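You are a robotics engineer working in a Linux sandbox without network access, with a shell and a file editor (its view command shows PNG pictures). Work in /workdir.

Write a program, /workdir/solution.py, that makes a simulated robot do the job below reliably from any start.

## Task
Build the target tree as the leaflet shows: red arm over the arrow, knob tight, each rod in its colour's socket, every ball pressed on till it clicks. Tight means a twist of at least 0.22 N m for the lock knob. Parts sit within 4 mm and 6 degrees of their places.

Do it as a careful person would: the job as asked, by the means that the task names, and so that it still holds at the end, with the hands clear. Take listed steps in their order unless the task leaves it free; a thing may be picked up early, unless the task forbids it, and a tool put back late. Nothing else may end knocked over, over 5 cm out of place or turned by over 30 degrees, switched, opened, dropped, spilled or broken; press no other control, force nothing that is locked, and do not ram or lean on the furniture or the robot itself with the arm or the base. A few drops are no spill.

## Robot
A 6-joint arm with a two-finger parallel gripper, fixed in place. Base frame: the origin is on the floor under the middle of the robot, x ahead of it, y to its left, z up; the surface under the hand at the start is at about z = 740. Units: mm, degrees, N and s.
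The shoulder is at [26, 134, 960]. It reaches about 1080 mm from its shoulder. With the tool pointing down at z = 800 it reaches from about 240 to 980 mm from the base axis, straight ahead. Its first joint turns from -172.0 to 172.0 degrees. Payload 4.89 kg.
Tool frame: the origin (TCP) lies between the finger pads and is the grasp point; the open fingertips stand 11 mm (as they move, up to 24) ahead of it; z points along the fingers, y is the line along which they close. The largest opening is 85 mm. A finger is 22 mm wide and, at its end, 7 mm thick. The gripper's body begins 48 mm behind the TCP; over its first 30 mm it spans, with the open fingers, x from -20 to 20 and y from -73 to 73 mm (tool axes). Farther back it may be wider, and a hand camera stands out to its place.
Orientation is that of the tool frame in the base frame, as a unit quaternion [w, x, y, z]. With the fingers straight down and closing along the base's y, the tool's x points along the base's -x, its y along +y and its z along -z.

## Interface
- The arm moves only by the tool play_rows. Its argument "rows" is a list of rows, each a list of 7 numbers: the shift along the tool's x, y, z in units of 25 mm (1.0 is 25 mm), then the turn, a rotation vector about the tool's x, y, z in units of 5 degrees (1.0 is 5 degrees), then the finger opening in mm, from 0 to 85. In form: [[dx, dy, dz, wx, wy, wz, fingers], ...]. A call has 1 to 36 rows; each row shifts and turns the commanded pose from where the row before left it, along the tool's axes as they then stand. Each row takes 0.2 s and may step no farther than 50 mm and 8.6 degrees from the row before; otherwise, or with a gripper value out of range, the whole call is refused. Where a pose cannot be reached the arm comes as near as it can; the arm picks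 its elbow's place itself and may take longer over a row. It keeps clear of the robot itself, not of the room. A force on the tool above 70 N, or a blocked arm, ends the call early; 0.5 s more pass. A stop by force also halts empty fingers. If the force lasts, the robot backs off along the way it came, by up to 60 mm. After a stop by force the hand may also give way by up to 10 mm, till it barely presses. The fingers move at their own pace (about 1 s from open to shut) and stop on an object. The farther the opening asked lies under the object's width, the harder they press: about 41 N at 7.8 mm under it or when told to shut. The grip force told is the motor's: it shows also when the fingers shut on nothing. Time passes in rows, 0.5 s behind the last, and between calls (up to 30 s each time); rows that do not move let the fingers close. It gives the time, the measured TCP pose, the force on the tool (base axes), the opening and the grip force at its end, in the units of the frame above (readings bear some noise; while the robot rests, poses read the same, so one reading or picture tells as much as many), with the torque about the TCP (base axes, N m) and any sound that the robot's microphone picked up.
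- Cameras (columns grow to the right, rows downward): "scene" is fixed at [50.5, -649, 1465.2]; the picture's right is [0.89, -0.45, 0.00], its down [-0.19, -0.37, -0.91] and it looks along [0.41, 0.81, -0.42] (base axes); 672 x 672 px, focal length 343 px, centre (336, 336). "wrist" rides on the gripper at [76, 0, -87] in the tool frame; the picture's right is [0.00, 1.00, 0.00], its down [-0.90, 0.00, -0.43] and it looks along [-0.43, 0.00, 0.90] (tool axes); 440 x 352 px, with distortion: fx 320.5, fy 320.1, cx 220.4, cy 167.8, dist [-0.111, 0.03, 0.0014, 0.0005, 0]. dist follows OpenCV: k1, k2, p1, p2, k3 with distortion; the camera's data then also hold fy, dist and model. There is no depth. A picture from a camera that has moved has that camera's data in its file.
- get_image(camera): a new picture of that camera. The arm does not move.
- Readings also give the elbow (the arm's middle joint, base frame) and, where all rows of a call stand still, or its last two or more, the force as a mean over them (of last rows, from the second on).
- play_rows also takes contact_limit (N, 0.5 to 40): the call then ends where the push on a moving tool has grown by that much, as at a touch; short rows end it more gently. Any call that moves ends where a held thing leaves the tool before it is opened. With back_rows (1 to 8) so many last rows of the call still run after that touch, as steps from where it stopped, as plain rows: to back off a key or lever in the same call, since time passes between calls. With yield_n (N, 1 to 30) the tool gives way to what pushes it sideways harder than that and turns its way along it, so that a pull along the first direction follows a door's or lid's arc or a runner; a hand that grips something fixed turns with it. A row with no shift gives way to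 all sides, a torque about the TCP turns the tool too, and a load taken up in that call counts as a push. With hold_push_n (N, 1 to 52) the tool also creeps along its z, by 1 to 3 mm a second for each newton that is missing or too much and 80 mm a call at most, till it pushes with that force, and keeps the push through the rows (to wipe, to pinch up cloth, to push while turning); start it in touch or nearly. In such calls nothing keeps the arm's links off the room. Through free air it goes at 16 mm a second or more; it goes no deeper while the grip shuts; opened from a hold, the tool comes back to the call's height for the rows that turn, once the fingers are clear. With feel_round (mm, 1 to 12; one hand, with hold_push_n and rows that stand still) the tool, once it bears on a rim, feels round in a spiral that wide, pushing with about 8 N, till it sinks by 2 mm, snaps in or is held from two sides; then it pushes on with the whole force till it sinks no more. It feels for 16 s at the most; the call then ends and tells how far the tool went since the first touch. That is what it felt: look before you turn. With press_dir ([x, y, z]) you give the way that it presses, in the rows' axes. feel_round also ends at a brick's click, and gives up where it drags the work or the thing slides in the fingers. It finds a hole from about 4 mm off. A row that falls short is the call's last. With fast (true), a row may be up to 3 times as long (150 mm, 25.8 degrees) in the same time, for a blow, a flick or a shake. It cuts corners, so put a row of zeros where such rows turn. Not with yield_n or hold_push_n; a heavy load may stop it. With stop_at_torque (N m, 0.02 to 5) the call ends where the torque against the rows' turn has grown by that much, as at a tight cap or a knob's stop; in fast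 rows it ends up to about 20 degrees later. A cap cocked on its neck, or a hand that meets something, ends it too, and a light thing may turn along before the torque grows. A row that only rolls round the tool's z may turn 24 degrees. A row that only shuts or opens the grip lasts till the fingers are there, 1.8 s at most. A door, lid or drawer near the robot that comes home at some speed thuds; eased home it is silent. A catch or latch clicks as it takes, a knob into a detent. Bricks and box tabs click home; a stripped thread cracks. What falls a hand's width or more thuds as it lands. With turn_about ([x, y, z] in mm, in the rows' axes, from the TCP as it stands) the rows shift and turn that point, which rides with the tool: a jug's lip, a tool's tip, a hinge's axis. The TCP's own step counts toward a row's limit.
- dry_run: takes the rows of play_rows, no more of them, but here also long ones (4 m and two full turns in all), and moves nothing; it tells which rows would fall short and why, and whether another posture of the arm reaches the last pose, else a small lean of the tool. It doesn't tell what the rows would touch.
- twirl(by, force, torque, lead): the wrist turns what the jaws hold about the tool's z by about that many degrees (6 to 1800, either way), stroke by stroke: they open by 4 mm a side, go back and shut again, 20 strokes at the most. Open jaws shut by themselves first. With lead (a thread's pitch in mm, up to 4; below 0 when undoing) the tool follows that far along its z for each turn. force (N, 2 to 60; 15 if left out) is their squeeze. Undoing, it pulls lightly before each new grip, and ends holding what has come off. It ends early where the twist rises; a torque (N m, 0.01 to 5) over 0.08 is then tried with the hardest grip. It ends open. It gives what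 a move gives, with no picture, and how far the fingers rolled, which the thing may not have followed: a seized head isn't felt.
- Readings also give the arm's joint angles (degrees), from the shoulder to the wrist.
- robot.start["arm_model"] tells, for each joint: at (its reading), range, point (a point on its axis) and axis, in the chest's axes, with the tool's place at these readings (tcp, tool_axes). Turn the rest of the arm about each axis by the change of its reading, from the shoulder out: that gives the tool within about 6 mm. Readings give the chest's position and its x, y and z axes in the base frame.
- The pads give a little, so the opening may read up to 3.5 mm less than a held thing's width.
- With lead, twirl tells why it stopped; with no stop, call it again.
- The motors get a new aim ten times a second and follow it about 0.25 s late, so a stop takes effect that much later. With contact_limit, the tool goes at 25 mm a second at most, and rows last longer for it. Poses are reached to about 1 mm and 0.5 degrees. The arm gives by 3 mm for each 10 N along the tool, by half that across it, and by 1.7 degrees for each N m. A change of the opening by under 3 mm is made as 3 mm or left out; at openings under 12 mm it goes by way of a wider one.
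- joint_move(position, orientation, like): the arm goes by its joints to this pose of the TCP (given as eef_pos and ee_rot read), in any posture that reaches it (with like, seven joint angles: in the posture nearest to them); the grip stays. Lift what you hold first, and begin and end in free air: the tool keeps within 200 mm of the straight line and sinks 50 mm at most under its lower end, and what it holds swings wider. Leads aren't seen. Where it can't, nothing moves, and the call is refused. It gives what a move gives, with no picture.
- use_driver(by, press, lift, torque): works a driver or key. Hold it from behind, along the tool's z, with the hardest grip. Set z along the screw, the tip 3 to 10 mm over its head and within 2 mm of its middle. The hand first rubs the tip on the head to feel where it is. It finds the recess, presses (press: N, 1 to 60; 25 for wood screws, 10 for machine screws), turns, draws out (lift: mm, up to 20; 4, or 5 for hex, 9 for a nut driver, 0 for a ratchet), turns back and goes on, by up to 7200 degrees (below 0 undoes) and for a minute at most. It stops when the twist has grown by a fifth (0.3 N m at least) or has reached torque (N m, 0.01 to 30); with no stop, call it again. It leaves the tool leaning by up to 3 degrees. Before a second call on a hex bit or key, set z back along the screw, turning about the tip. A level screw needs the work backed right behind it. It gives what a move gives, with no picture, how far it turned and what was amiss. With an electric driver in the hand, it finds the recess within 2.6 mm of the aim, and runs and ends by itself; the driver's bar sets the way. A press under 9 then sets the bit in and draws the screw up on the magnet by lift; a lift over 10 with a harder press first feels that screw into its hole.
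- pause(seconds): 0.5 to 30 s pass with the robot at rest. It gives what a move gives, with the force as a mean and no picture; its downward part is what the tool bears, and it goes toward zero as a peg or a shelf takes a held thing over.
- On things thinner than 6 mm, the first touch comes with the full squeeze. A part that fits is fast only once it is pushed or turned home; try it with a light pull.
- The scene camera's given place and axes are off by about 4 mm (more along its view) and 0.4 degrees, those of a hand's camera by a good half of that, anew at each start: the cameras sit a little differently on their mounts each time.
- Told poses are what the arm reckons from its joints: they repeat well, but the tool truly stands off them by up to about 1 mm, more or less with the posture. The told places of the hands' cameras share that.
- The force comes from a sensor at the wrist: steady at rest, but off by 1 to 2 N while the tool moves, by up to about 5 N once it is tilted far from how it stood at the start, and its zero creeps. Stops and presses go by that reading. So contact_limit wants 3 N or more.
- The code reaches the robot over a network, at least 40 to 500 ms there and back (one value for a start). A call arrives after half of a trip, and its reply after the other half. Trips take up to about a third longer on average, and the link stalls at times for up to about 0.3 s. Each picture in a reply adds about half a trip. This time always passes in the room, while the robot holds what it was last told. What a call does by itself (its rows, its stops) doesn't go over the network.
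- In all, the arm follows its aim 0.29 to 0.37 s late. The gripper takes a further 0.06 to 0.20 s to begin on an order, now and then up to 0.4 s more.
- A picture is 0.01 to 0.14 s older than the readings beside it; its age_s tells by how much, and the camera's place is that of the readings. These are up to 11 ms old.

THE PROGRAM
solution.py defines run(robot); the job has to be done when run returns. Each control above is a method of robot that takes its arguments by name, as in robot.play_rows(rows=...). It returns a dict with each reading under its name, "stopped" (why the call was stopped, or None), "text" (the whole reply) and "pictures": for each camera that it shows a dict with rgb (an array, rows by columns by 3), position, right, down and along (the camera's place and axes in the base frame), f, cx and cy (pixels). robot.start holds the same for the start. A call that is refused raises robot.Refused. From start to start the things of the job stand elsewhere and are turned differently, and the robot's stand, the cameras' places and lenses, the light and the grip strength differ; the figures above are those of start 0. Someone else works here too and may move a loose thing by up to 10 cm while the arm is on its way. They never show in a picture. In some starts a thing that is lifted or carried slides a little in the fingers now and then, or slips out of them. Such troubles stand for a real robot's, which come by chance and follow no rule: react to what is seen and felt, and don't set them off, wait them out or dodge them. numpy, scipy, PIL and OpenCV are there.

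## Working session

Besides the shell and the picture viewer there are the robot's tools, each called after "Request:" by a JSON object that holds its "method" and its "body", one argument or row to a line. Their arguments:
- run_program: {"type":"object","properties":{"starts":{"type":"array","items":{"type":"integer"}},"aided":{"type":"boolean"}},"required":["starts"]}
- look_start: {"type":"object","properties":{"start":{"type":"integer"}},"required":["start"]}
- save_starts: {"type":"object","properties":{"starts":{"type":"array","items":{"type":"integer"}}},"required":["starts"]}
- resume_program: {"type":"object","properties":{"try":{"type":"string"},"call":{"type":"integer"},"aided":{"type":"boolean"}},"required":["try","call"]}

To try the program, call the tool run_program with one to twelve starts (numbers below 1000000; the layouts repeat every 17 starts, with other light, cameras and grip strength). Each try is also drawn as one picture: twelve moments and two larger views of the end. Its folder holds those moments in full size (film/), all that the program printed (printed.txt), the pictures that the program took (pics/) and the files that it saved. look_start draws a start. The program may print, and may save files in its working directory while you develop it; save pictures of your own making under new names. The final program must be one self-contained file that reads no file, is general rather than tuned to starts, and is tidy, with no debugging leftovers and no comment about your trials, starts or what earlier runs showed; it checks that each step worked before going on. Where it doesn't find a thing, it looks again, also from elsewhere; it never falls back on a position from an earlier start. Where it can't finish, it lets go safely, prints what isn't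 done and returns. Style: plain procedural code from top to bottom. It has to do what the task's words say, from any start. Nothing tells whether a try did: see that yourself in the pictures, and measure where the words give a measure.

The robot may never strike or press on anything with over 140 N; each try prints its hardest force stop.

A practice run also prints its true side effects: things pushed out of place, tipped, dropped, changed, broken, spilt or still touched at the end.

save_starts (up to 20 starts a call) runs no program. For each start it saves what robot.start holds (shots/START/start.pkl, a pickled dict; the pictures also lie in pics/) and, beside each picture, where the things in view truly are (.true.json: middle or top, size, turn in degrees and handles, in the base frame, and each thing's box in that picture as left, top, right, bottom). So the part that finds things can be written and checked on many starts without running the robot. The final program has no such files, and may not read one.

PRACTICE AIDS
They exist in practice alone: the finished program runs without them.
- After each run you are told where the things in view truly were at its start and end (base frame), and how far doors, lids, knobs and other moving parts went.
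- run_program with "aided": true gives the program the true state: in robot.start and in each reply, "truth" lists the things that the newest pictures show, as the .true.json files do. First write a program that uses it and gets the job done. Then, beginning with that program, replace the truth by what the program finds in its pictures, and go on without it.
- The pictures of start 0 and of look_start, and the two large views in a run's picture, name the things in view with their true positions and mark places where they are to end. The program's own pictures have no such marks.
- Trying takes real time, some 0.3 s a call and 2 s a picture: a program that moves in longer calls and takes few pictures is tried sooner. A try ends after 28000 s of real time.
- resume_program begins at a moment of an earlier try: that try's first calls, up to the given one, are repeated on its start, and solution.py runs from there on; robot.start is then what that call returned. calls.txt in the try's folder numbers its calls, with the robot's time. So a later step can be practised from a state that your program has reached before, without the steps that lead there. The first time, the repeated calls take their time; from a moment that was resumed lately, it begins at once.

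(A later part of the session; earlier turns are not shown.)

```bash
cd /workdir; cat dev/p2_vision.py
```

```text
# ---------------------------------------------------------------- pictures

def label_pixels(rgb):
    hue, saturation, value = cv2.split(cv2.cvtColor(cv2.GaussianBlur(rgb, (0, 0), 0.7), cv2.COLOR_RGB2HSV))
    hue = (hue + 60) % 360 - 60
    chroma = saturation * value
    labels = np.where(value < 0.5, BLACK, GREY).astype(np.uint8)
    labels[(hue > 155) & (hue < 203) & (saturation > 0.22) & (chroma > 0.06)] = TABLE
    for colour, (low, high, least) in HUES.items():
        labels[(hue >= low) & (hue < high) & (saturation > least) & (chroma > 0.12)] = colour
    return labels


def table_colour(rgb):
    """The mean colour of the teal table in a picture, and the pixels that have it."""
    rgb = cv2.GaussianBlur(rgb, (0, 0), 1).astype(float) + 2
    red, blue = np.log(rgb[..., 0] / rgb[..., 1]), np.log(rgb[..., 2] / rgb[..., 1])
    teal = (red < -0.2) & (abs(blue) < 0.25) & (rgb[..., 1] > 30)
    if teal.sum() < 1000:
        raise Trouble("the table is not in view")
    teal = (red < np.median(red[teal]) + 0.25) & (abs(blue - np.median(blue[teal])) < 0.08) & (rgb[..., 1] > 30)
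    return np.median(rgb[teal], axis=0), teal


def make_view(picture, tool, opening):
    """A wrist picture with its colours evened out, its labels and its camera."""
    if S.gain is None:
        S.gain = (TABLE_RGB / table_colour(picture["rgb"])[0]).astype(np.float32)
    rgb = picture["rgb"].astype(np.float32) * S.gain
    told = np.eye(4)
    told[:3] = np.column_stack([picture[key] for key in ("right", "down", "along", "position")])
    matrix = np.array([[picture["f"], 0, picture["cx"]], [0, picture["fy"], picture["cy"]], [0, 0, 1]])
    return SimpleNamespace(rgb=rgb, labels=label_pixels(rgb), told=told, matrix=matrix,
                           dist=np.array(picture["dist"], float), tool=tool, fingers=finger_boxes(tool, opening))


def camera(view):
    return view.told @ S.hand_eye


def project(view, points):
    """Pixels of points; those far outside the field of view get -100."""
    pose = camera(view)
    local = (points - pose[:3, 3]) @ pose[:3, :3]
    depth = np.maximum(local[..., 2], 1e-3)
    x, y = np.clip(local[..., 0] / depth, -2, 2), np.clip(local[..., 1] / depth, -2, 2)
    k1, k2, p1, p2, k3 = view.dist
    r2 = x * x + y * y
    scale = 1 + r2 * (k1 + r2 * (k2 + r2 * k3))
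    bent = np.stack([x * scale + 2 * p1 * x * y + p2 * (r2 + 2 * x * x),
                     y * scale + 2 * p2 * x * y + p1 * (r2 + 2 * y * y)], -1)
    return np.where(r2[..., None] < 1.5, bent * np.diag(view.matrix)[:2] + view.matrix[:2, 2], -100.0)


def rays_through(view, pixels):
    flat = cv2.undistortPointsIter(np.reshape(pixels, (-1, 1, 2)).astype(float), view.matrix, view.dist,
                                   None, None, (cv2.TERM_CRITERIA_COUNT, 10, 0))[:, 0]
    return unit(np.column_stack([flat, np.ones(len(flat))]) @ camera(view)[:3, :3].T)


def at_height(view, pixels, height):
    eye, rays = camera(view)[:3, 3], rays_through(view, pixels)
    return eye + rays * (height - eye[2]) / np.minimum(rays[:, 2:], -1e-3)


def labels_at(view, pixels):
    """The labels at these pixels, -1 outside the picture."""
    u, v = np.rint(pixels[..., 0]).astype(int), np.rint(pixels[..., 1]).astype(int)
    rows, columns = view.labels.shape
    inside = (u >= 0) & (u < columns) & (v >= 0) & (v < rows)
    return np.where(inside, view.labels[v * inside, u * inside].astype(int), -1)


# ---------------------------------------------------------------- outlines

def solids_of(parts):
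    return np.vstack([np.zeros((0, 10))] + [placed(part.model, part.pose) for part in parts])


def solids_but(*parts):
    """The solids of all other parts whose place is known."""
    return solids_of([other for other in S.parts if other.pose is not None and all(other is not p for p in parts)])


def cast(solids, boxes, eye, rays):
    """For each ray, the index of the first solid or box that it meets (-1 for none) and how far off."""
    centre, axis, radius, half = solids[:, :3] - eye, solids[:, 3:6], solids[:, 6], solids[:, 7]
    along, offset = rays @ axis.T + 1e-9, (centre * axis).sum(1)
    a, b = 1 - along ** 2 + 1e-8, rays @ centre.T - along * offset
    square = b * b - a * ((centre ** 2).sum(1) - offset ** 2 - radius ** 2)
    root, half = np.sqrt(np.maximum(square, 0)), np.where(half > 0, half, 1.0) / abs(along)
    near = np.maximum((b - root) / a, offset / along - half)
    far = np.minimum((b + root) / a, offset / along + half)
    hits = [np.full((len(rays), 1), 1e6), np.where((square > 0) & (near < far) & (near > 0), near, np.inf)]
    for block in boxes:
        local = rays @ block.pose[:3, :3] + 1e-9
        middle = (block.pose[:3, 3] - eye) @ block.pose[:3, :3] / local
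        near, far = (middle - block.half / abs(local)).max(1), (middle + block.half / abs(local)).min(1)
        hits.append(np.where((near < far) & (near > 0), near, np.inf)[:, None])
    hits = np.hstack(hits)
    return hits.argmin(1) - 1, hits.min(1)


def outline(solids, eye):
    """Points on the solids' rims and silhouettes, the tangents there and whose they are."""
    points, tangents, owners = [], [], []
    for index in np.flatnonzero(solids[:, 9]):
        centre, axis, radius, half = solids[index, :3], solids[index, 3:6], *solids[index, 6:8]
        sight = centre - eye
        if half == 0:
            axis, share = unit(sight), radius / length(sight)
            centre, radius = centre - axis * radius * share, radius * np.sqrt(max(1 - share ** 2, 0))
        across = unit(np.cross(axis, sight + [0.01, 0.02, 0]))
        beyond = np.cross(across, axis)
        angles = np.linspace(0, 2 * np.pi, int(np.clip(4 * radius, 16, 64)), endpoint=False)[:, None]
        spokes = np.cos(angles) * across + np.sin(angles) * beyond
        for end in (-half, half) if half > 0.5 else (half,):
            points.append(centre + end * axis + radius * spokes)
            tangents.append(np.cross(axis, spokes))
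        lean = radius / (sight @ beyond + 1e-9)
        if half > 0.5 and abs(lean) < 1:
            steps = np.linspace(-half, half, int(min(half, 12)) + 3)[1:-1, None]
            for side in (-1, 1):
                points.append(centre + steps * axis + radius * (side * np.sqrt(1 - lean ** 2) * across - lean * beyond))
                tangents.append(np.tile(axis, (len(steps), 1)))
        owners += [index] * (sum(map(len, points)) - len(owners))
    return np.vstack(points), np.vstack(tangents), np.array(owners)


def match_edges(view, solids, others, reach):
    """The visible outline of the solids, and how many pixels outward of it the picture has an edge."""
    eye = camera(view)[:3, 3]
    points, tangents, owners = outline(solids, eye)
    depth = length(points - eye)
    normals, pixel = unit(np.cross(tangents, points - eye)), depth / view.matrix[0, 0]
    scene, boxes = np.vstack([solids, others]), S.boxes + view.fingers
    colours = np.r_[scene[:, 8], TABLE, np.full(len(boxes), -1)].astype(int)
    (one, one_depth), (two, two_depth) = (cast(scene, boxes, eye, unit(points + side * pixel[:, None] * normals - eye))
                                          for side in (-1.0, 1.0))
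    outer, outer_depth = np.where(one == owners, two, one), np.where(one == owners, two_depth, one_depth)
    normals[two == owners] *= -1
    keep = ((one == owners) != (two == owners)) & (outer_depth > depth - 3)
    keep &= (colours[outer] != colours[owners]) | (outer_depth > depth + 12)
    offsets = np.arange(-np.ceil(reach) - 1.5, np.ceil(reach) + 1.6, 0.5)
    pixels = project(view, points[:, None] + offsets[:, None] * (pixel[:, None] * normals)[:, None])
    keep &= (labels_at(view, pixels[:, [0, -1]]) >= 0).all(1)
    if not keep.any():
        return None
    pixels, colour, behind = pixels[keep].astype(np.float32), colours[owners[keep]], colours[outer[keep]]
    contrast = np.where(((colour == GREY) & (behind >= 0))[:, None], -LIKENESS[behind], LIKENESS[colour])
    profile = cv2.remap(view.rgb, pixels[..., 0], pixels[..., 1], cv2.INTER_CUBIC)
    slope = length(profile[:, 1:-3] + profile[:, :-4] - profile[:, 3:-1] - profile[:, 4:]) / 3
    step = ((profile[:, :-4] - profile[:, 4:]) * contrast[:, None]).sum(2)[:, 1:-1]
    step[~contrast.any(1)] = 0.04       # grey on grey may be lighter or darker
    before, middle, after, offsets = slope[:, :-2], slope[:, 1:-1], slope[:, 2:], offsets[3:-3]
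    merit = (middle >= before) & (middle > after) & (middle > 0.05)
    merit = merit * np.minimum(middle / 0.2, 1) * np.clip(0.3 + step / 0.1, 0.1, 1) * np.exp(-(offsets / reach) ** 2)
    best = np.arange(len(merit)), merit.argmax(1)
    found = offsets[best[1]] + 0.25 * (before - after)[best] / np.minimum((before - 2 * middle + after)[best], -1e-6)
    return SimpleNamespace(points=points[keep], normals=normals[keep], pixel=pixel[keep], colour=colour,
                           owner=owners[keep], offset=np.where(merit[best] > 0, found, 0), merit=merit[best])


def motion_rows(edges, frame):
    """How many pixels each edge point goes outward per mm and per degree that a frame moves."""
    normals, arms = edges.normals @ frame[:3, :3], (edges.points - frame[:3, 3]) @ frame[:3, :3]
    return np.hstack([normals, np.radians(np.cross(arms, normals))]) / edges.pixel[:, None]


def fit(parts, views, frame, spread, reaches=(4, 3, 2, 1.5), calibrate=False):
    """Moves the parts as one until their outlines lie on the pictures' edges.

    spread tells how far they may be off, in the axes of frame (3 shifts, 3 turns). With calibrate,
    the wrist camera's place on the hand is fitted too. Returns the share of the outline that
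    found an edge, and the number of outline points in view.
    """
    others = solids_but(*parts)
    starts, hand_eye = [part.pose for part in parts], S.hand_eye
    spreads = np.r_[spread, calibrate * np.array([3, 3, 3, 0.3, 0.3, 0.3]), np.full(8, 0.3)] + 1e-6
    total = np.zeros(len(spreads))      # the parts' motion, the camera's, and each colour's blur outward
    for reach in reaches:
        rows, offsets, merits = [], [], []
        for view in views:
            edges = match_edges(view, solids_of(parts), others, reach)
            if edges:
                rows.append(np.hstack([motion_rows(edges, frame @ twist(total)), -motion_rows(edges, camera(view)),
                                       np.eye(8)[edges.colour]]))
                offsets.append(edges.offset - total[12:][edges.colour])
                merits.append(edges.merit)
        if not rows:
            return 0.0, 0
        rows, offsets, merits = np.vstack(rows), np.concatenate(offsets), np.concatenate(merits)
        change = np.zeros(len(total))
        for scale in (reach, reach / 2, reach / 3, reach / 3):
            weights = np.sqrt(merits) / (1 + ((offsets - rows @ change) / scale) ** 2)
            change = np.linalg.solve(rows.T @ (rows * weights[:, None]) + np.diag(spreads ** -2),
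                                     rows.T @ (weights * offsets) - total / spreads ** 2)
        total += change
        S.hand_eye = hand_eye @ twist(total[6:12])
        for part, start in zip(parts, starts):
            part.pose = frame @ twist(total) @ inverse(frame) @ start
    return np.mean((merits > 0.1) & (abs(offsets - rows @ change) < 0.8)), len(offsets)


# ---------------------------------------------------------------- finding things

def blobs(view, colour, radius=None):
    """The middles of the patches of a colour; for grey, of round patches about as large as a ball."""
    mask = (view.labels == colour).astype(np.uint8)
    if colour == GREY:
        inset = cv2.distanceTransform(mask, cv2.DIST_L2, cv2.DIST_MASK_PRECISE)
        size = radius * view.matrix[0, 0] / (camera(view)[2, 3] - TABLE_HEIGHT - radius)
        peaks = inset >= cv2.dilate(inset, np.ones((5, 5), np.uint8))
        mask = cv2.dilate((peaks & (inset > 0.5 * size) & (inset < 1.5 * size)).astype(np.uint8), np.ones((5, 5), np.uint8))
    _, _, stats, middles = cv2.connectedComponentsWithStats(mask)
    return middles[1:][stats[1:, cv2.CC_STAT_AREA] >= 6]


def colour_match(view, solids, others):
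    """The share of the solids' visible surface that shows its colour, for the worst of the colours."""
    eye = camera(view)[:3, 3]
    pixels = project(view, outline(solids, eye)[0])
    low, high = np.maximum(pixels.min(0), 0), np.minimum(pixels.max(0), view.labels.shape[::-1])
    pixels = np.stack(np.meshgrid(*np.linspace(low, high, 50).T), -1).reshape(-1, 2)
    hit = cast(np.vstack([solids, others]), S.boxes + view.fingers, eye, rays_through(view, pixels))[0]
    seen = labels_at(view, pixels)
    own = (hit >= 0) & (hit < len(solids)) & (seen >= 0)
    wanted, seen = np.minimum(solids[hit[own], 8], GREY), np.minimum(seen[own], GREY)
    shares = [np.mean(seen[wanted == colour] == colour) for colour in range(GREY + 1) if (wanted == colour).sum() > 8]
    return min(shares, default=0.0)


def colour_scores(part, views, poses):
    """For each pose, how well points all over the part fall on their colours."""
    ring = np.array([[np.cos(a), np.sin(a), 0] for a in np.arange(8) * np.pi / 4])
    solids = np.vstack([part.model + np.pad(end * part.model[:, 3:6] * part.model[:, 7:8], ((0, 0), (0, 7)))
                        for end in (-0.6, 0.6)])
    points = apply(poses, (solids[:, None, :3] + 0.8 * solids[:, None, 6:7] * ring).reshape(-1, 3))
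    wanted, weights = np.repeat(solids[:, 8], len(ring)), np.repeat(np.maximum(solids[:, 6] / 8, 1), len(ring))
    scores = 0
    for view in views:
        seen = labels_at(view, project(view, points))
        scores += ((seen == wanted) * np.where(wanted == GREY, 1, 2) + ((seen >= GREY) & (wanted >= GREY))) @ weights
    return scores


def candidates(part, view):
    """Where a picture may show the part standing: (how well it fits, pose) pairs, the best first."""
    found, eye, others = [], camera(view)[:3, 3], solids_but(part)
    boxes = S.boxes + view.fingers
    colours = np.r_[others[:, 8], np.full(len(boxes) + 1, -1)]
    for colour, mark in part.marks:
        middles = blobs(view, colour, part.model[0, 6])
        if not len(middles):
            continue
        spots = at_height(view, middles, TABLE_HEIGHT + part.stands_at + mark[2])
        hit, depth = cast(others, boxes, eye, unit(spots - eye))
        free = (depth > length(spots - eye) - 3) & (colours[hit] != colour)
        for spot in spots[free & (distances(spots, others, S.boxes) > 3) & on_table(spots)]:
            poses = shift(*spot) @ np.array([turn(0, 0, yaw) for yaw in range(0, 360, 6)]) @ inverse(shift(*mark))
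            scores = np.tile(colour_scores(part, [view], poses), 3)
            part.pose = poses[cv2.GaussianBlur(scores[None], (0, 0), 1.5)[0, len(poses):-len(poses)].argmax()]
            if colour_match(view, solids_of([part]), others) < 0.1:
                continue
            share, count = fit([part], [view], shift(*spot), (6, 6, 0, 0, 0, 8), (7, 5, 3, 1.5))
            if count >= 25:
                found.append((share * min(colour_match(view, solids_of([part]), others) / 0.6, 1), part.pose))
        if any(score > 0.75 for score, _ in found):
            break
    return sorted(found, key=lambda pair: -pair[0])


def sightings(part, views):
    """Where patches of the part's colour lie that no known part accounts for; those that most views agree on first."""
    colour, others = part.marks[0][0], solids_but(part)
    alike, lines = others[others[:, 8] == colour], []
    for view in views:
        eye, middles = camera(view)[:3, 3], blobs(view, colour, part.model[0, 6])
        if len(middles):
            rays = rays_through(view, middles)
            known = (length(np.cross(rays[:, None], alike[:, :3] - eye)) < alike[:, 6] + 3).any(1)
            ends = eye + rays * cast(others[:0], S.boxes + view.fingers, eye, rays)[1][:, None]
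            lines += [(view, eye, ray) for ray in rays[~known & on_table(ends) & (ends[:, 2] < TABLE_HEIGHT + 26)]]
    found, heights = [], np.arange(4, 220, 2.0)
    for view, eye, ray in lines:
        points = eye + np.outer((TABLE_HEIGHT + heights - eye[2]) / ray[2], ray)
        support = sum(np.exp(-(length(np.cross(points - start, way)) / 4) ** 2) for other, start, way in lines
                      if other is not view) - abs(heights - 12) / 300
        found.append((support.max(), points[support.argmax()]))
    spots = []
    for _, spot in sorted(found, key=lambda pair: -pair[0]):
        if all(length(spot - other) > 25 for other in spots):
            spots.append(spot)
    return spots


def find_fallen(part, views, spot):
    """Fits a part that may stand or lie in any way, with its first mark near a spot; tells how well it fits."""
    turns = np.array([turn(0, 0, way) @ turn(0, tilt, 0) for tilt in range(0, 50 if part is S.hub else 181, 8)
                      for way in np.linspace(0, 360, int(45 * np.sin(np.radians(tilt))) + 1, endpoint=False)])
    if part is S.hub:
        turns = (turns[:, None] @ SPINS).reshape(-1, 4, 4)
    mark, spheres, others = part.marks[0][1], filling(part.model), solids_but(part)
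    poses = shift(*spot) @ turns @ inverse(shift(*mark))
    least = spheres[:, 3] / 2 - 2 - length(spheres[:, :3] - mark) / 12
    scores = colour_scores(part, views, poses)
    scores *= [(distances(apply(pose, spheres[:, :3]), others, S.boxes) > least).all() for pose in poses]
    starts = [] if part is S.hub else [shift(*spot[:2], TABLE_HEIGHT + part.stands_at)]
    axes = poses[:, :3, 0 if part is S.hub else 2]
    while len(starts) < 20 and scores.max() > 0:
        starts.append(poses[scores.argmax()])
        scores[length(axes - axes[scores.argmax()]) < 0.35] = 0
    best, merit, place = 0.0, 0.0, None
    for part.pose in starts:
        share, count = fit([part], views, shift(*spot), (4, 4, 4, 6, 6, 6), (8, 6, 4, 3, 2, 1.5))
        share *= min(np.median([colour_match(view, solids_of([part]), others) for view in views]) / 0.5, 1)
        over_table = apply(part.pose, spheres[:, :3])[:, 2] - TABLE_HEIGHT
        if (share - 0.4) * count > best and (over_table > spheres[:, 3] / 2 - 1.5).all():
            best, merit, place = (share - 0.4) * count, share, part.pose
    part.pose = place
    return merit


def on_table(points):
    return (abs(apply(inverse(S.table), points)[:, :2]) < S.table_size / 2 - 5).all(1)


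def find_table(picture):
    """The table top in the scene picture: x to the right as seen from the robot, y away from it."""
    mask = cv2.morphologyEx(table_colour(picture["rgb"])[1].astype(np.uint8), cv2.MORPH_OPEN, np.ones((3, 3)))
    _, patches, stats, _ = cv2.connectedComponentsWithStats(mask)
    v, u = np.nonzero(patches == 1 + stats[1:, cv2.CC_STAT_AREA].argmax())
    rays = (picture["along"] + np.outer((u - picture["cx"]) / picture["f"], picture["right"])
            + np.outer((v - picture["cy"]) / picture["f"], picture["down"]))
    points = picture["position"] + rays * (TABLE_HEIGHT - picture["position"][2]) / rays[:, 2:]
    middle, size, yaw = cv2.minAreaRect(points[:, :2].astype(np.float32))
    if size[0] < size[1]:
        size, yaw = size[::-1], yaw + 90
    S.table, S.table_size = shift(*middle, TABLE_HEIGHT) @ turn(0, 0, yaw), np.array(size)
    if S.table[:2, 1] @ middle < 0:
        S.table = S.table @ turn(0, 0, 180)


def room_boxes():
    """The table, and walls at its ends and behind it."""
    width, depth = S.table_size
    return [box(S.table @ shift(0, 0, -20), (width + 400, depth + 60, 40)),
            box(S.table @ shift(0, depth / 2 + 50, 0), (3000, 100, 2000)),
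            box(S.table @ shift(-width / 2 - 50, 0, 0), (100, 3000, 2000)),
            box(S.table @ shift(width / 2 + 50, 0, 0), (100, 3000, 2000))]


def find_boxes(views):
    """Finds the leaflet and the two holders in a plan of the table, drawn from the views."""
    cell = 4.0
    x, y = np.meshgrid(*(np.arange(-half, half, cell) for half in S.table_size / 2 - 10))
    points = apply(S.table, np.column_stack([x.ravel(), y.ravel(), np.full(x.size, 10)]))
    plan, bare = np.zeros(x.size, np.float32), np.zeros(x.size, bool)
    for view in views:
        pixels, eye = project(view, points), camera(view)[:3, 3]
        labels = labels_at(view, pixels)
        index = np.flatnonzero(labels >= 0)
        index = index[cast(np.zeros((0, 10)), view.fingers, eye, unit(points[index] - eye))[0] < 0]
        u, v = np.rint(pixels[index]).astype(int).T
        plan[index[view.rgb[v, u, 0] > 0.9]] = 1
        bare[index[labels[index] == TABLE]] = True
    plan[bare] = -1
    plan = plan.reshape(x.shape)

    def rectangle(width, depth, yaws, open_behind=False):
        reach = np.arange(-(width // 8) - 12, width // 8 + 13) * cell
        best, pose = 0.5 * width * depth / cell ** 2, None
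        for yaw in yaws:
            local = np.stack(np.meshgrid(reach, reach), -1) @ turn(0, 0, yaw)[:2, :2]
            beyond = (abs(local) - (width / 2, depth / 2)).max(-1)
            kernel = np.clip(-beyond / 2, -1, 1) * (beyond < 12) * ~(open_behind & (local[..., 1] > depth / 2))
            score = cv2.filter2D(plan, -1, kernel.astype(np.float32), borderType=cv2.BORDER_CONSTANT)
            if score.max() > best:
                best, pose = score.max(), shift(x.flat[score.argmax()], y.flat[score.argmax()], 0) @ turn(0, 0, yaw)
        if pose is None:
            return None
        local = apply(inverse(S.table @ pose), points)[:, :2].reshape(*x.shape, 2)
        plan[(abs(local[..., 0]) < width / 2 + 60 * open_behind) & (local[..., 1] > -depth / 2)
             & (open_behind | (local[..., 1] < depth / 2))] = 0
        return S.table @ pose

    S.boxes = room_boxes()
    leaflet = rectangle(420, 60, np.arange(-45, 45, 1.5), open_behind=True)
    if leaflet is not None:
        edge = leaflet @ shift(0, -28, 0)
        S.boxes += [box(edge @ turn(-27, 0, 0) @ shift(0, 25, 150), (426, 50, 300)),
                    box(edge @ shift(0, 165, 130), (426, 66, 270))]
    for size in ((160, 110, 10), (230, 60, 24)):
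        holder = rectangle(*size[:2], range(-90, 90, 3))
        if holder is not None:
            S.boxes.append(box(holder @ shift(0, 0, size[2] / 2), size))
    S.holder.pose = holder


def find_part(part, views):
    """Places a standing part where the views show it best, or nowhere; tells if it was found."""
    best, place = 0.55, None
    for view in views:
        for score, pose in candidates(part, view)[:3]:
            part.pose = pose
            score = (score + fit([part], views, shift(*pose[:3, 3]), (4, 4, 0, 0, 0, 3), (3, 1.5))[0]) / 2
            if score > best:
                best, place = score, part.pose
        if best > 0.85:
            break
    part.pose = place
    return place is not None


def read_arrow(views):
    """Turns the foot's model so that its arrow lies on the red patch; tells if the whole arrow was seen."""
    x, y = np.meshgrid(np.arange(-42, 42, 0.5), np.arange(-42, 42, 0.5))
    local = np.column_stack([x.ravel(), y.ravel(), np.full(x.size, FOOT_TOP + 0.3)])
    points, angles = apply(S.foot.pose, local), []
    for view in views:
        eye, pixels = camera(view)[:3, 3], project(view, points)
        clear = cast(solids_but(), S.boxes + view.fingers, eye, unit(points - eye))[1] > length(points - eye) - 0.2
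        red = (labels_at(view, pixels) == RED) & (length(local[:, :2]) > 15)
        rim = cv2.dilate(red.reshape(x.shape).astype(np.uint8), np.ones((5, 5), np.uint8)) > 0
        if red.sum() > 300 and (clear & (labels_at(view, pixels) >= 0))[rim.ravel()].all():
            angles.append(heading(local[red].mean(0)))
    if angles:
        S.foot.pose = S.foot.pose @ turn(0, 0, np.median(angles))
    return bool(angles)
```

```bash
cd /workdir; cat dev/t_plan.py; echo ------; cat tmp/dbg.py; echo ------; cat dev/x_drop.py; echo ------; cat dev/debug.py; echo -----; cat dev/snap.py; echo ----; cat dev/lib.py; cat dev/ed.py
```

```text
exec(open('/workdir/dev/lib.py').read())
HE=pickle.load(open('/workdir/tmp/he2.pkl','rb')); rng=np.random.default_rng(int(sys.argv[1])); LIE=int(sys.argv[1])>0
def lie(p):
    h,low,rise={'rod':(33,6.7,-1),'knob':(21,14,0)}.get(p.kind) or (p.grips[0],p.widths[0]/2,19 if rng.random()<0.7 else rng.uniform(-80,19))
    while 1:
        q=p.pose[:3,3]+rng.random()*(S.foot.pose-p.pose)[:3,3]+rng.normal(0,50,3)
        P=shift(*q[:2],740+low)@turn(0,0,rng.random()*360)@turn(0,90-rise,0)@shift(0,0,-h); p.in_hand=P
        sp=filling(placed(p.model,p.in_hand))
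        if on_table(sp[:,:3]).all() and (distances(sp[:,:3],solids_but(p),S.boxes[1:])>sp[:,3]).all(): return P
def info(p):
    p.in_hand=p.pose; sp=filling(placed(p.model,p.in_hand))
    d=[(distances(sp[:,:3],solids_but(p)[:0],[b])-sp[:,3]).min() for b in S.boxes[4:]]+[(distances(sp[:,:3],solids_but(p),[])-sp[:,3]).min()]
    return '[leaf %.0f bh %.0f rh %.0f parts %.0f reach %.0f dir %.0f]'%(d[0],*d[2:],length((p.pose[:3,3]-S.shoulder)[:2]),(heading(p.pose[:3,2])-heading(outward(p.pose[:3,3]))+180)%360-180)
def lean(g): return np.degrees(np.arctan2((inverse(g.hold))[0,2],-g.hold[2,2]))
def carry(p,seat,g):
    S.opening=g.opening; S.held=None; find_way(shift(*HOVER*way_out(p))@p.pose@g.hold)
    S.tool=shift(0,0,40)@p.pose@g.hold; S.held=p; p.in_hand=inverse(g.hold); S.reading={'opening':p.widths[-1]}
    c=seat_costs(p,seat,g.hold); sp=SPINS[c.argmin()] if seat is not S.hub.seat else np.eye(4)
    w=find_way(place_of(seat)@sp@shift(0,0,seat.depth+35)@g.hold)
    p.pose=place_of(seat)@sp; S.held=None; S.tool=p.pose@shift(0,0,60)@g.hold
    return '%.0f,b%.0f,c%.0f'%(lean(g),fingertip(p.widths[-1])-g.pinch[2],c.min())+(',h%.0f'%g.height if LIE and p.kind=='rod' else '')
for s,st,log,tr in logs():
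    if len(sys.argv)>2 and str(s) not in sys.argv[2:]: continue
    S.gain=None; S.hand_eye=HE[s]; S.held=None; S.shoulder=np.array([60,0,960.])
    vs=[make_view(l[1],tool_of(l[2]),l[2]['opening']) for l in log if l[0]=='survey']
    find_table(st['pictures']['scene']); new_parts(); find_boxes(vs)
    TP,TB=truth_parts(tr); S.tool=tool_of(log[7][2]); out=[]; t0=time.time()
    for p in S.parts:
        t=[t for t in TP if t.name==p.name.replace('lock ','').split(' for')[0]][0]; TP=[q for q in TP if q is not t]; p.pose=t.pose
    for p in S.parts[1:]:
        o=p.name[:2]+':'
        try:
            if LIE and p is not S.hub: p.pose=lie(p)
            for k in range(4):
                if g:=plan_grasp(p,p.seat): break
                seat=free_hole(p)
                if seat and (g:=plan_grasp(p,seat)): o+='UP'+carry(p,seat,g)+'>'
                elif g:=plan_grasp(p,None):
                    S.opening=g.opening; S.held=None; find_way(shift(*HOVER*way_out(p))@p.pose@g.hold); t1=angle_between(p.pose[:3,2],UP)
                    S.tool=shift(0,0,40)@p.pose@g.hold; p.in_hand=inverse(g.hold); S.held=p; p.pose=S.tool@p.in_hand; S.reading={'opening':p.widths[-1]}
                    T=over_clear_spot(p); find_way(shift(0,0,25)@T); p.pose=T@p.in_hand; t2=angle_between(p.pose[:3,2],UP); S.held=None; S.tool=shift(0,0,60)@T
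                    if t2<16: p.pose=shift(*p.pose[:2,3],740)
                    o+='MOVE%.0f-%.0f>'%(t1,t2)
                else: raise Trouble('NONE'+info(p))
            else: raise Trouble('NONE2'+info(p))
            o+=carry(p,p.seat,g)
        except Trouble as e: o+=str(e).upper(); p.pose=place_of(p.seat); S.held=None; S.tool=tool_of(log[7][2])
        out.append(o)
    print(s,' '.join(out),'%.0fs'%(time.time()-t0),flush=True)
------
src=open('/workdir/dev/t_plan.py').read()
pre,post=src.split("for s,st,log,tr in logs():")
exec(pre)
_fw=find_way
def find_way(goal):
    try: return _fw(goal)
    except Trouble as e:
        sp=hand_spheres(S.reading["opening"] if S.held else S.opening)
        if S.held: sp=np.vstack([sp,filling(placed(S.held.model,S.held.in_hand))])
        P=np.array([S.tool,goal]); a=posture(P)
        print('  ',e,'held',S.held and S.held.name,'ends',clearance(P,sp,solids_but(S.held)),'roll',a.roll,'stretch',a.stretch,'z',P[:,:3,2].round(2).tolist(),'pos',P[:,:3,3].round().tolist())
        low=min(P[:,2,3]); way=[S.tool,lifted(S.tool,low+170,0),lifted(goal,low+170,0),goal]
        for a,b in zip(way,way[1:]):
            g=glide(a,b); print('     ',clearance(g,sp,solids_but(S.held)).round().astype(int).tolist())
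        raise
exec("for s,st,log,tr in logs():"+post)
------


# ======== recovery test: lets go of parts on the way, once each
_rng=np.random.default_rng(); _dropped=set(); _P=dict(hub=0.25,knob=0.7,ball=0.55,rod=0.55); ATTEMPTS=5
_travel=travel
def travel(goal):
    p=S.held
    if p and p.name not in _dropped:
        _dropped.add(p.name)
        if _rng.random()<_P[p.kind]:
            steps,last=[],S.tool
            for leg in find_way(goal):
                for pose in leg: steps.append(step_between(last,pose)); last=pose
            k=min(int(_rng.random()*len(steps)),30); steps+=[STILL]*4
            rows=[[*map(float,np.asarray(s)/(25,25,25,5,5,5)),0.0 if i<k else p.widths[-1]+20.0] for i,s in enumerate(steps[:k+4])]
            S.robot.play_rows(rows=rows); _say('DROP',p.name,k,len(steps)-4); _print('[drop]',p.name)
            note(S.robot.play_rows(rows=[[0,0,0,0,0,0,0.0]]))
    _travel(goal)
_advance=advance
def advance(failures):
    p=next((p for p in S.parts if not p.built),None)
    if failures==ATTEMPTS-1 and p is not None and p.kind in('rod','ball') and not S.held:
        _say('GIVEUP',p.name); _print('[GIVE UP]',p.name); _D.skip=True
        S.parts[:]=[q for q in S.parts if q is not p and (q is S.foot or q.seat.carrier is not p)]
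        return
    _advance(failures)
def _run(robot):
    begin(robot); S.done, failures, most = False, 0, 1; _D.skip=False
    while not S.done and failures < ATTEMPTS:
        succeeds(advance, failures)
        failures = 0 if len(tree()) > most or _D.skip else failures + 1; _D.skip=False
        most = max(most, len(tree()))
------


# ======== development wrapper
import pickle as _pickle, sys as _sys, time as _time, traceback as _tb
np.set_printoptions(suppress=True, linewidth=200, precision=1)
_LOG=[]; _D=SimpleNamespace(truth=None,n=0,out=[],hook=None)
def _say(*a):
    _D.out.append(' '.join(map(str,a)))
_print=print
def print(*a):
    _say('PRINT',*a); _print(*a)
class _Robot:
    def __init__(s,r): s.r=r; s.start=r.start; s.Refused=r.Refused
    def __getattr__(s,name):
        def f(**k):
            r=getattr(s.r,name)(**k); _D.n+=1
            _LOG.append((name,k,r))
            if name=='get_image': _D.truth=r.get('truth')
            else:
                keys=('clock','eef_pos','ee_rot','ft_force','wrist_torque','opening','grip_force','joint angles','elbow','joints allow','chest')
                ex=' | '.join(l for l in r['text'].split('\n') if not l.startswith(keys)).replace('the force on the tool changed by as much as was asked; the commanded pose now lies on the row\'s line, as far along as the tool got','CONTACT')
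                h=''
                if S.held and S.held.seat.carrier.pose is not None:
                    t=shift(*r['eef_pos']); t[:3,:3]=Rotation.from_quat(np.roll(r['ee_rot'],-1)).as_matrix(); h=(inverse(place_of(S.held.seat))@t@S.held.in_hand)[:3,3]
                    h='seat%s'%h if length(h)<80 else ''
                _say('  #%d'%_D.n,_sys._getframe(2).f_code.co_name,len(k.get('rows',[])),{a:b for a,b in k.items() if a not in('rows','press_dir','turn_about')} or '','t',r['clock'],r['eef_pos'],'F',r['ft_force'],'o',r['opening'],h,ex[:260])
            return r
        return f
def _true(part):
    if not _D.truth or part.pose is None or part.name in('tree','rod holder'): return ''
    key={'foot':'tree foot','hub':'hub','lock knob':'knob','large ball':'large'}.get(part.name) or ('target ball' if 'ball' in part.name else part.name.replace(' ',' target '))
    L={'foot':87,'hub':33,'lock knob':48,'large ball':41}.get(part.name) or (32 if 'ball' in part.name else ROD_LENGTHS[COLOUR_NAMES.index(part.name.split()[0])])
    c=apply(part.pose,np.array([[4.2*(part.name=='hub'),0,L/2]]))[0]
    ts=[t for t in _D.truth if key in t['name']]
    if not ts: return ''
    t=min(ts,key=lambda t:length(c-t['centre']))
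    s='err%s tilt %.1f/%s'%(c-t['centre'],np.degrees(np.arccos(np.clip(part.pose[2,2],-1,1))),t['tilt'])
    if part.name in('foot','hub'): s+=' yaw %.1f'%((heading(part.pose[:3,0])-t['yaw']+270)%360-180)
    return s
_fit=fit
def fit(parts,views,frame,*a,**k):
    p0=parts[0].pose; r=_fit(parts,views,frame,*a,**k); who=_sys._getframe(1).f_code.co_name
    if who not in('candidates','find_part','find_fallen') and not (who=='follow_held' and len(a)>1):
        d=step_between(frame,parts[0].pose@inverse(p0)@frame); p=parts[-1] if len(parts)==1 else parts[1]
        _say('    fit #%d'%_D.n,who,p.name,'%.2f/%d'%r,d,_true(p))
        if _D.hook: _D.hook(who,parts,views[-1])
    return r
def _wrap(name,after=None):
    f=globals()[name]
    def g(*a,**k):
        t=_time.time(); _say(name.upper(),getattr(a[0],'name','') if a else '')
        r=f(*a,**k)
        if after: _say('   ',name,'%.1fs'%(_time.time()-t),after(r,*a))
        return r
    globals()[name]=g
_wrap('find_all',lambda r,*a:[(p.name[-9:],None if p.pose is None else p.pose[:3,3].round().tolist(),*(() if p.pose is None or p.pose[2,2]>0.8 else ('lying',))) for p in S.parts]+[len(S.boxes)])
_wrap('calibrate',lambda r,*a:step_between(np.eye(4),S.hand_eye).round(2).tolist())
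_wrap('plan_grasp',lambda g,p,s:g and ('lean %.0f h%.0f bite %.0f o%.0f'%(np.degrees(np.arctan2(inverse(g.hold)[0,2],-g.hold[2,2])),g.height,fingertip(p.widths[-1])-g.pinch[2],g.opening),'roll %.0f tilt %.0f'%(posture((p.pose@g.hold)[None]).roll[0],np.degrees(np.arccos(np.clip(-(p.pose@g.hold)[2,2],-1,1)))),'seat' if s is p.seat else 'rest' if s else 'move'))
_wrap('find_fallen',lambda r,p,v,spot:('%.2f'%r,spot,_true(p)))
_wrap('sightings',lambda r,*a:np.round(r[:5]).tolist())
for _n in ('pick','mount','survey','put_down','wiggle','inspect'): _wrap(_n)
_fh=follow_held
def follow_held(view):
    p=S.held; g=p.as_gripped; _fh(view)
    if p.as_gripped is not g:
        pads=shift(*S.pinch); d=step_between(pads,p.as_gripped@inverse(g)@pads); _say('    SLID',d,_true(p)); _print('[slid]',p.name,d)
_run=run
def run(robot):
    t=_time.time()
    try: _run(_Robot(robot))
    except Exception: _say(_tb.format_exc()); _print(_tb.format_exc()[-500:])
    _print('built',sum(p.built for p in S.parts)-1,'of 13; sim %.0f s, real %.0f s, calls %d'%(S.reading['clock'],_time.time()-t,_D.n))
    _pickle.dump(_SNAP,open('snap.pkl','wb'))
    open('debug.txt','w').write('\n'.join(_D.out))
    for name,k,r in _LOG:
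        for p in r.get('pictures',{}).values(): p['rgb']=cv2.imencode('.png',p['rgb'])[1]
    _pickle.dump((robot.start,_LOG),open('log.pkl','wb'))
-----


# ======== snapshots of the state for offline tests
import copy as _copy
_SNAP=[]
_look=look
def look():
    v=_look(); v.n=_D.n; return v
def _snap(name):
    f=globals()[name]
    def g(*a):
        vs=next((x for x in a if isinstance(x,list) and x and hasattr(x[0],'rgb')),[])
        st={k:v for k,v in vars(S).items() if k not in('robot','reading')}; st['reading']={'opening':S.reading['opening']}
        _SNAP.append(dict(name=name,n=_D.n,views=[v.n for v in vs],**_copy.deepcopy(dict(S=st,args=[None if x is vs else x for x in a]))))
        return f(*a)
    globals()[name]=g
for _n in ('find_fallen','find_all','plan_grasp','find_way'): _snap(_n)
----
import sys,pickle,glob,json,time,numpy as np
sys.path.insert(0,'/workdir/dev')
from PIL import Image
np.set_printoptions(suppress=True,linewidth=200,precision=2)
for f in sorted(glob.glob('/workdir/dev/p[0-9]_*.py')): exec(compile(open(f).read(),f,'exec'))
from data import logs
PAL=np.array([[255,0,0],[0,0,255],[255,255,0],[0,200,0],[255,128,0],[0,110,110],[200,200,200],[0,0,0]],np.uint8)
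def tool_of(r):
    w,x,y,z=r['ee_rot']; T=np.eye(4); T[:3,:3]=Rotation.from_quat([x,y,z,w]).as_matrix(); T[:3,3]=r['eef_pos']; return T
def show(v): return np.clip(v.rgb*140,0,255).astype(np.uint8)
def grid(ims,cols,out='/workdir/tmp/m.png'):
    ims=list(ims)
    while len(ims)%cols: ims.append(np.zeros_like(ims[0]))
    Image.fromarray(np.vstack([np.hstack(ims[i:i+cols]) for i in range(0,len(ims),cols)])).save(out)
def loadpic(f):
    c=json.load(open(f.replace('.png','.json'))); c['rgb']=np.array(Image.open(f).convert('RGB')); return c
def mk(name,model,pose): return SimpleNamespace(name=name,model=model,pose=pose)
def truth_parts(tr):
    P=[];B=[box(shift(500,300,720),(4000,4000,40))]
    for t in tr:
        n=t['name']; x,y,z=t['centre']; z0=t['foot_top_z'][0]; a=t['yaw']-90
        if 'foot' in n: P.append(mk('foot',foot_model(),shift(x,y,z0)@turn(0,0,a)))
        elif 'hub' in n: P.append(mk('hub',hub_model(),shift(x,y,z0)@turn(0,0,a)@shift(-4.6,0,0)))
        elif 'knob' in n: P.append(mk('knob',knob_model(),shift(x,y,z0)))
        elif 'target rod' in n: P.append(mk(n.split()[0]+' rod',rod_model(COLOUR_NAMES.index(n.split()[0])),shift(x,y,z0)))
        elif 'large' in n: P.append(mk('large ball',ball_model(17,7.5),shift(x,y,z0)))
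        elif 'target ball' in n: P.append(mk('ball',ball_model(12.5,6.5),shift(x,y,z0)))
        elif 'holder' in n: B.append(box(shift(x,y,z)@turn(0,0,t['yaw']),t['size']))
    return P,B
def overlay(v,parts,sc=3,size=None,reach=2):
    others=solids_of([p for p in S.parts if p.pose is not None and all(p is not q for q in parts)])
    e=match_edges(v,solids_of(parts),others,reach)
    im=cv2.resize(show(v),None,fx=sc,fy=sc,interpolation=cv2.INTER_CUBIC)
    c=np.array([220,176.])
    if e:
        uv=project(v,e.points); c=(uv.min(0)+uv.max(0))/2
        for (u,w),o,m in zip((uv+0.5)*sc-0.5,e.offset,e.merit):
            cv2.circle(im,(int(round(u)),int(round(w))),1,(255,255,255) if m>0.1 and abs(o)<0.8 else (255,0,255),-1)
    if size: im=cv2.getRectSubPix(im,(size,size),tuple(map(float,c*sc)))
    return im
_logs={}
def runlog(run):
    if run not in _logs: _logs.clear(); _logs[run]=pickle.load(open(run+'/log.pkl','rb'))[1]
    return _logs[run]
def states(run):
    import os
    if not os.path.exists(run+'/states.pkl'): os.system(f'OMP_NUM_THREADS=1 python3 /workdir/dev/replay.py {run} >/dev/null')
    return pickle.load(open(run+'/states.pkl','rb'))
def view_at(run,n):
    log=runlog(run); p=dict(log[n-1][2]['pictures']['wrist']); p['rgb']=cv2.imdecode(p['rgb'],1)
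    r=[l[2] for l in log[:n] if l[0]!='get_image'][-1]; v=make_view(p,tool_of(r),r['opening']); v.truth=log[n-1][2].get('truth'); v.n=n; return v
def restore(run,s):
    new_parts(); S.boxes,S.hand_eye,S.gain,S.tool,S.table,S.table_size,S.width=s['boxes'],s['he'],s['gain'],s['tool'],s['table'],s['size'],s['width']; S.shoulder=np.array([60,0,960.])
    for p,q,b in zip(S.parts,s['poses'],s['built']): p.pose,p.built=q,b
    S.held=S.parts[s['held'][0]] if s['held'] else None
    return view_at(run,s['n']),[S.parts[i] for i in s['parts']]
def label(im,t): cv2.putText(im,t,(3,14),0,0.45,(255,255,0)); return im
def snaps(run,name): return [s for s in pickle.load(open(run+'/snap.pkl','rb')) if s['name']==name]
def load(run,s):
    import copy; s=copy.deepcopy(s); vars(S).clear(); vars(S).update(s['S']); return s['args'],[view_at(run,n) for n in s['views']]
def true_of(part,truth):
    key={'foot':'tree foot','hub':'hub','lock knob':'knob','large ball':'large'}.get(part.name) or ('target ball' if 'ball' in part.name else part.name.replace(' ',' target '))
    return [t for t in truth if key in t['name'] and (key!='target ball' or 'large' not in t['name'])]
def sub(f,a,b):
    s=open(f).read(); assert s.count(a)==1,(f,a,s.count(a)); open(f,'w').write(s.replace(a,b))
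def between(f,a,b,new):
    s=open(f).read(); i=s.index(a); j=s.index(b,i); open(f,'w').write(s[:i]+new+s[j:])
m,v,mo,j=('dev/p1_model.py','dev/p2_vision.py','dev/p3_motion.py','dev/p4_job.py')
```

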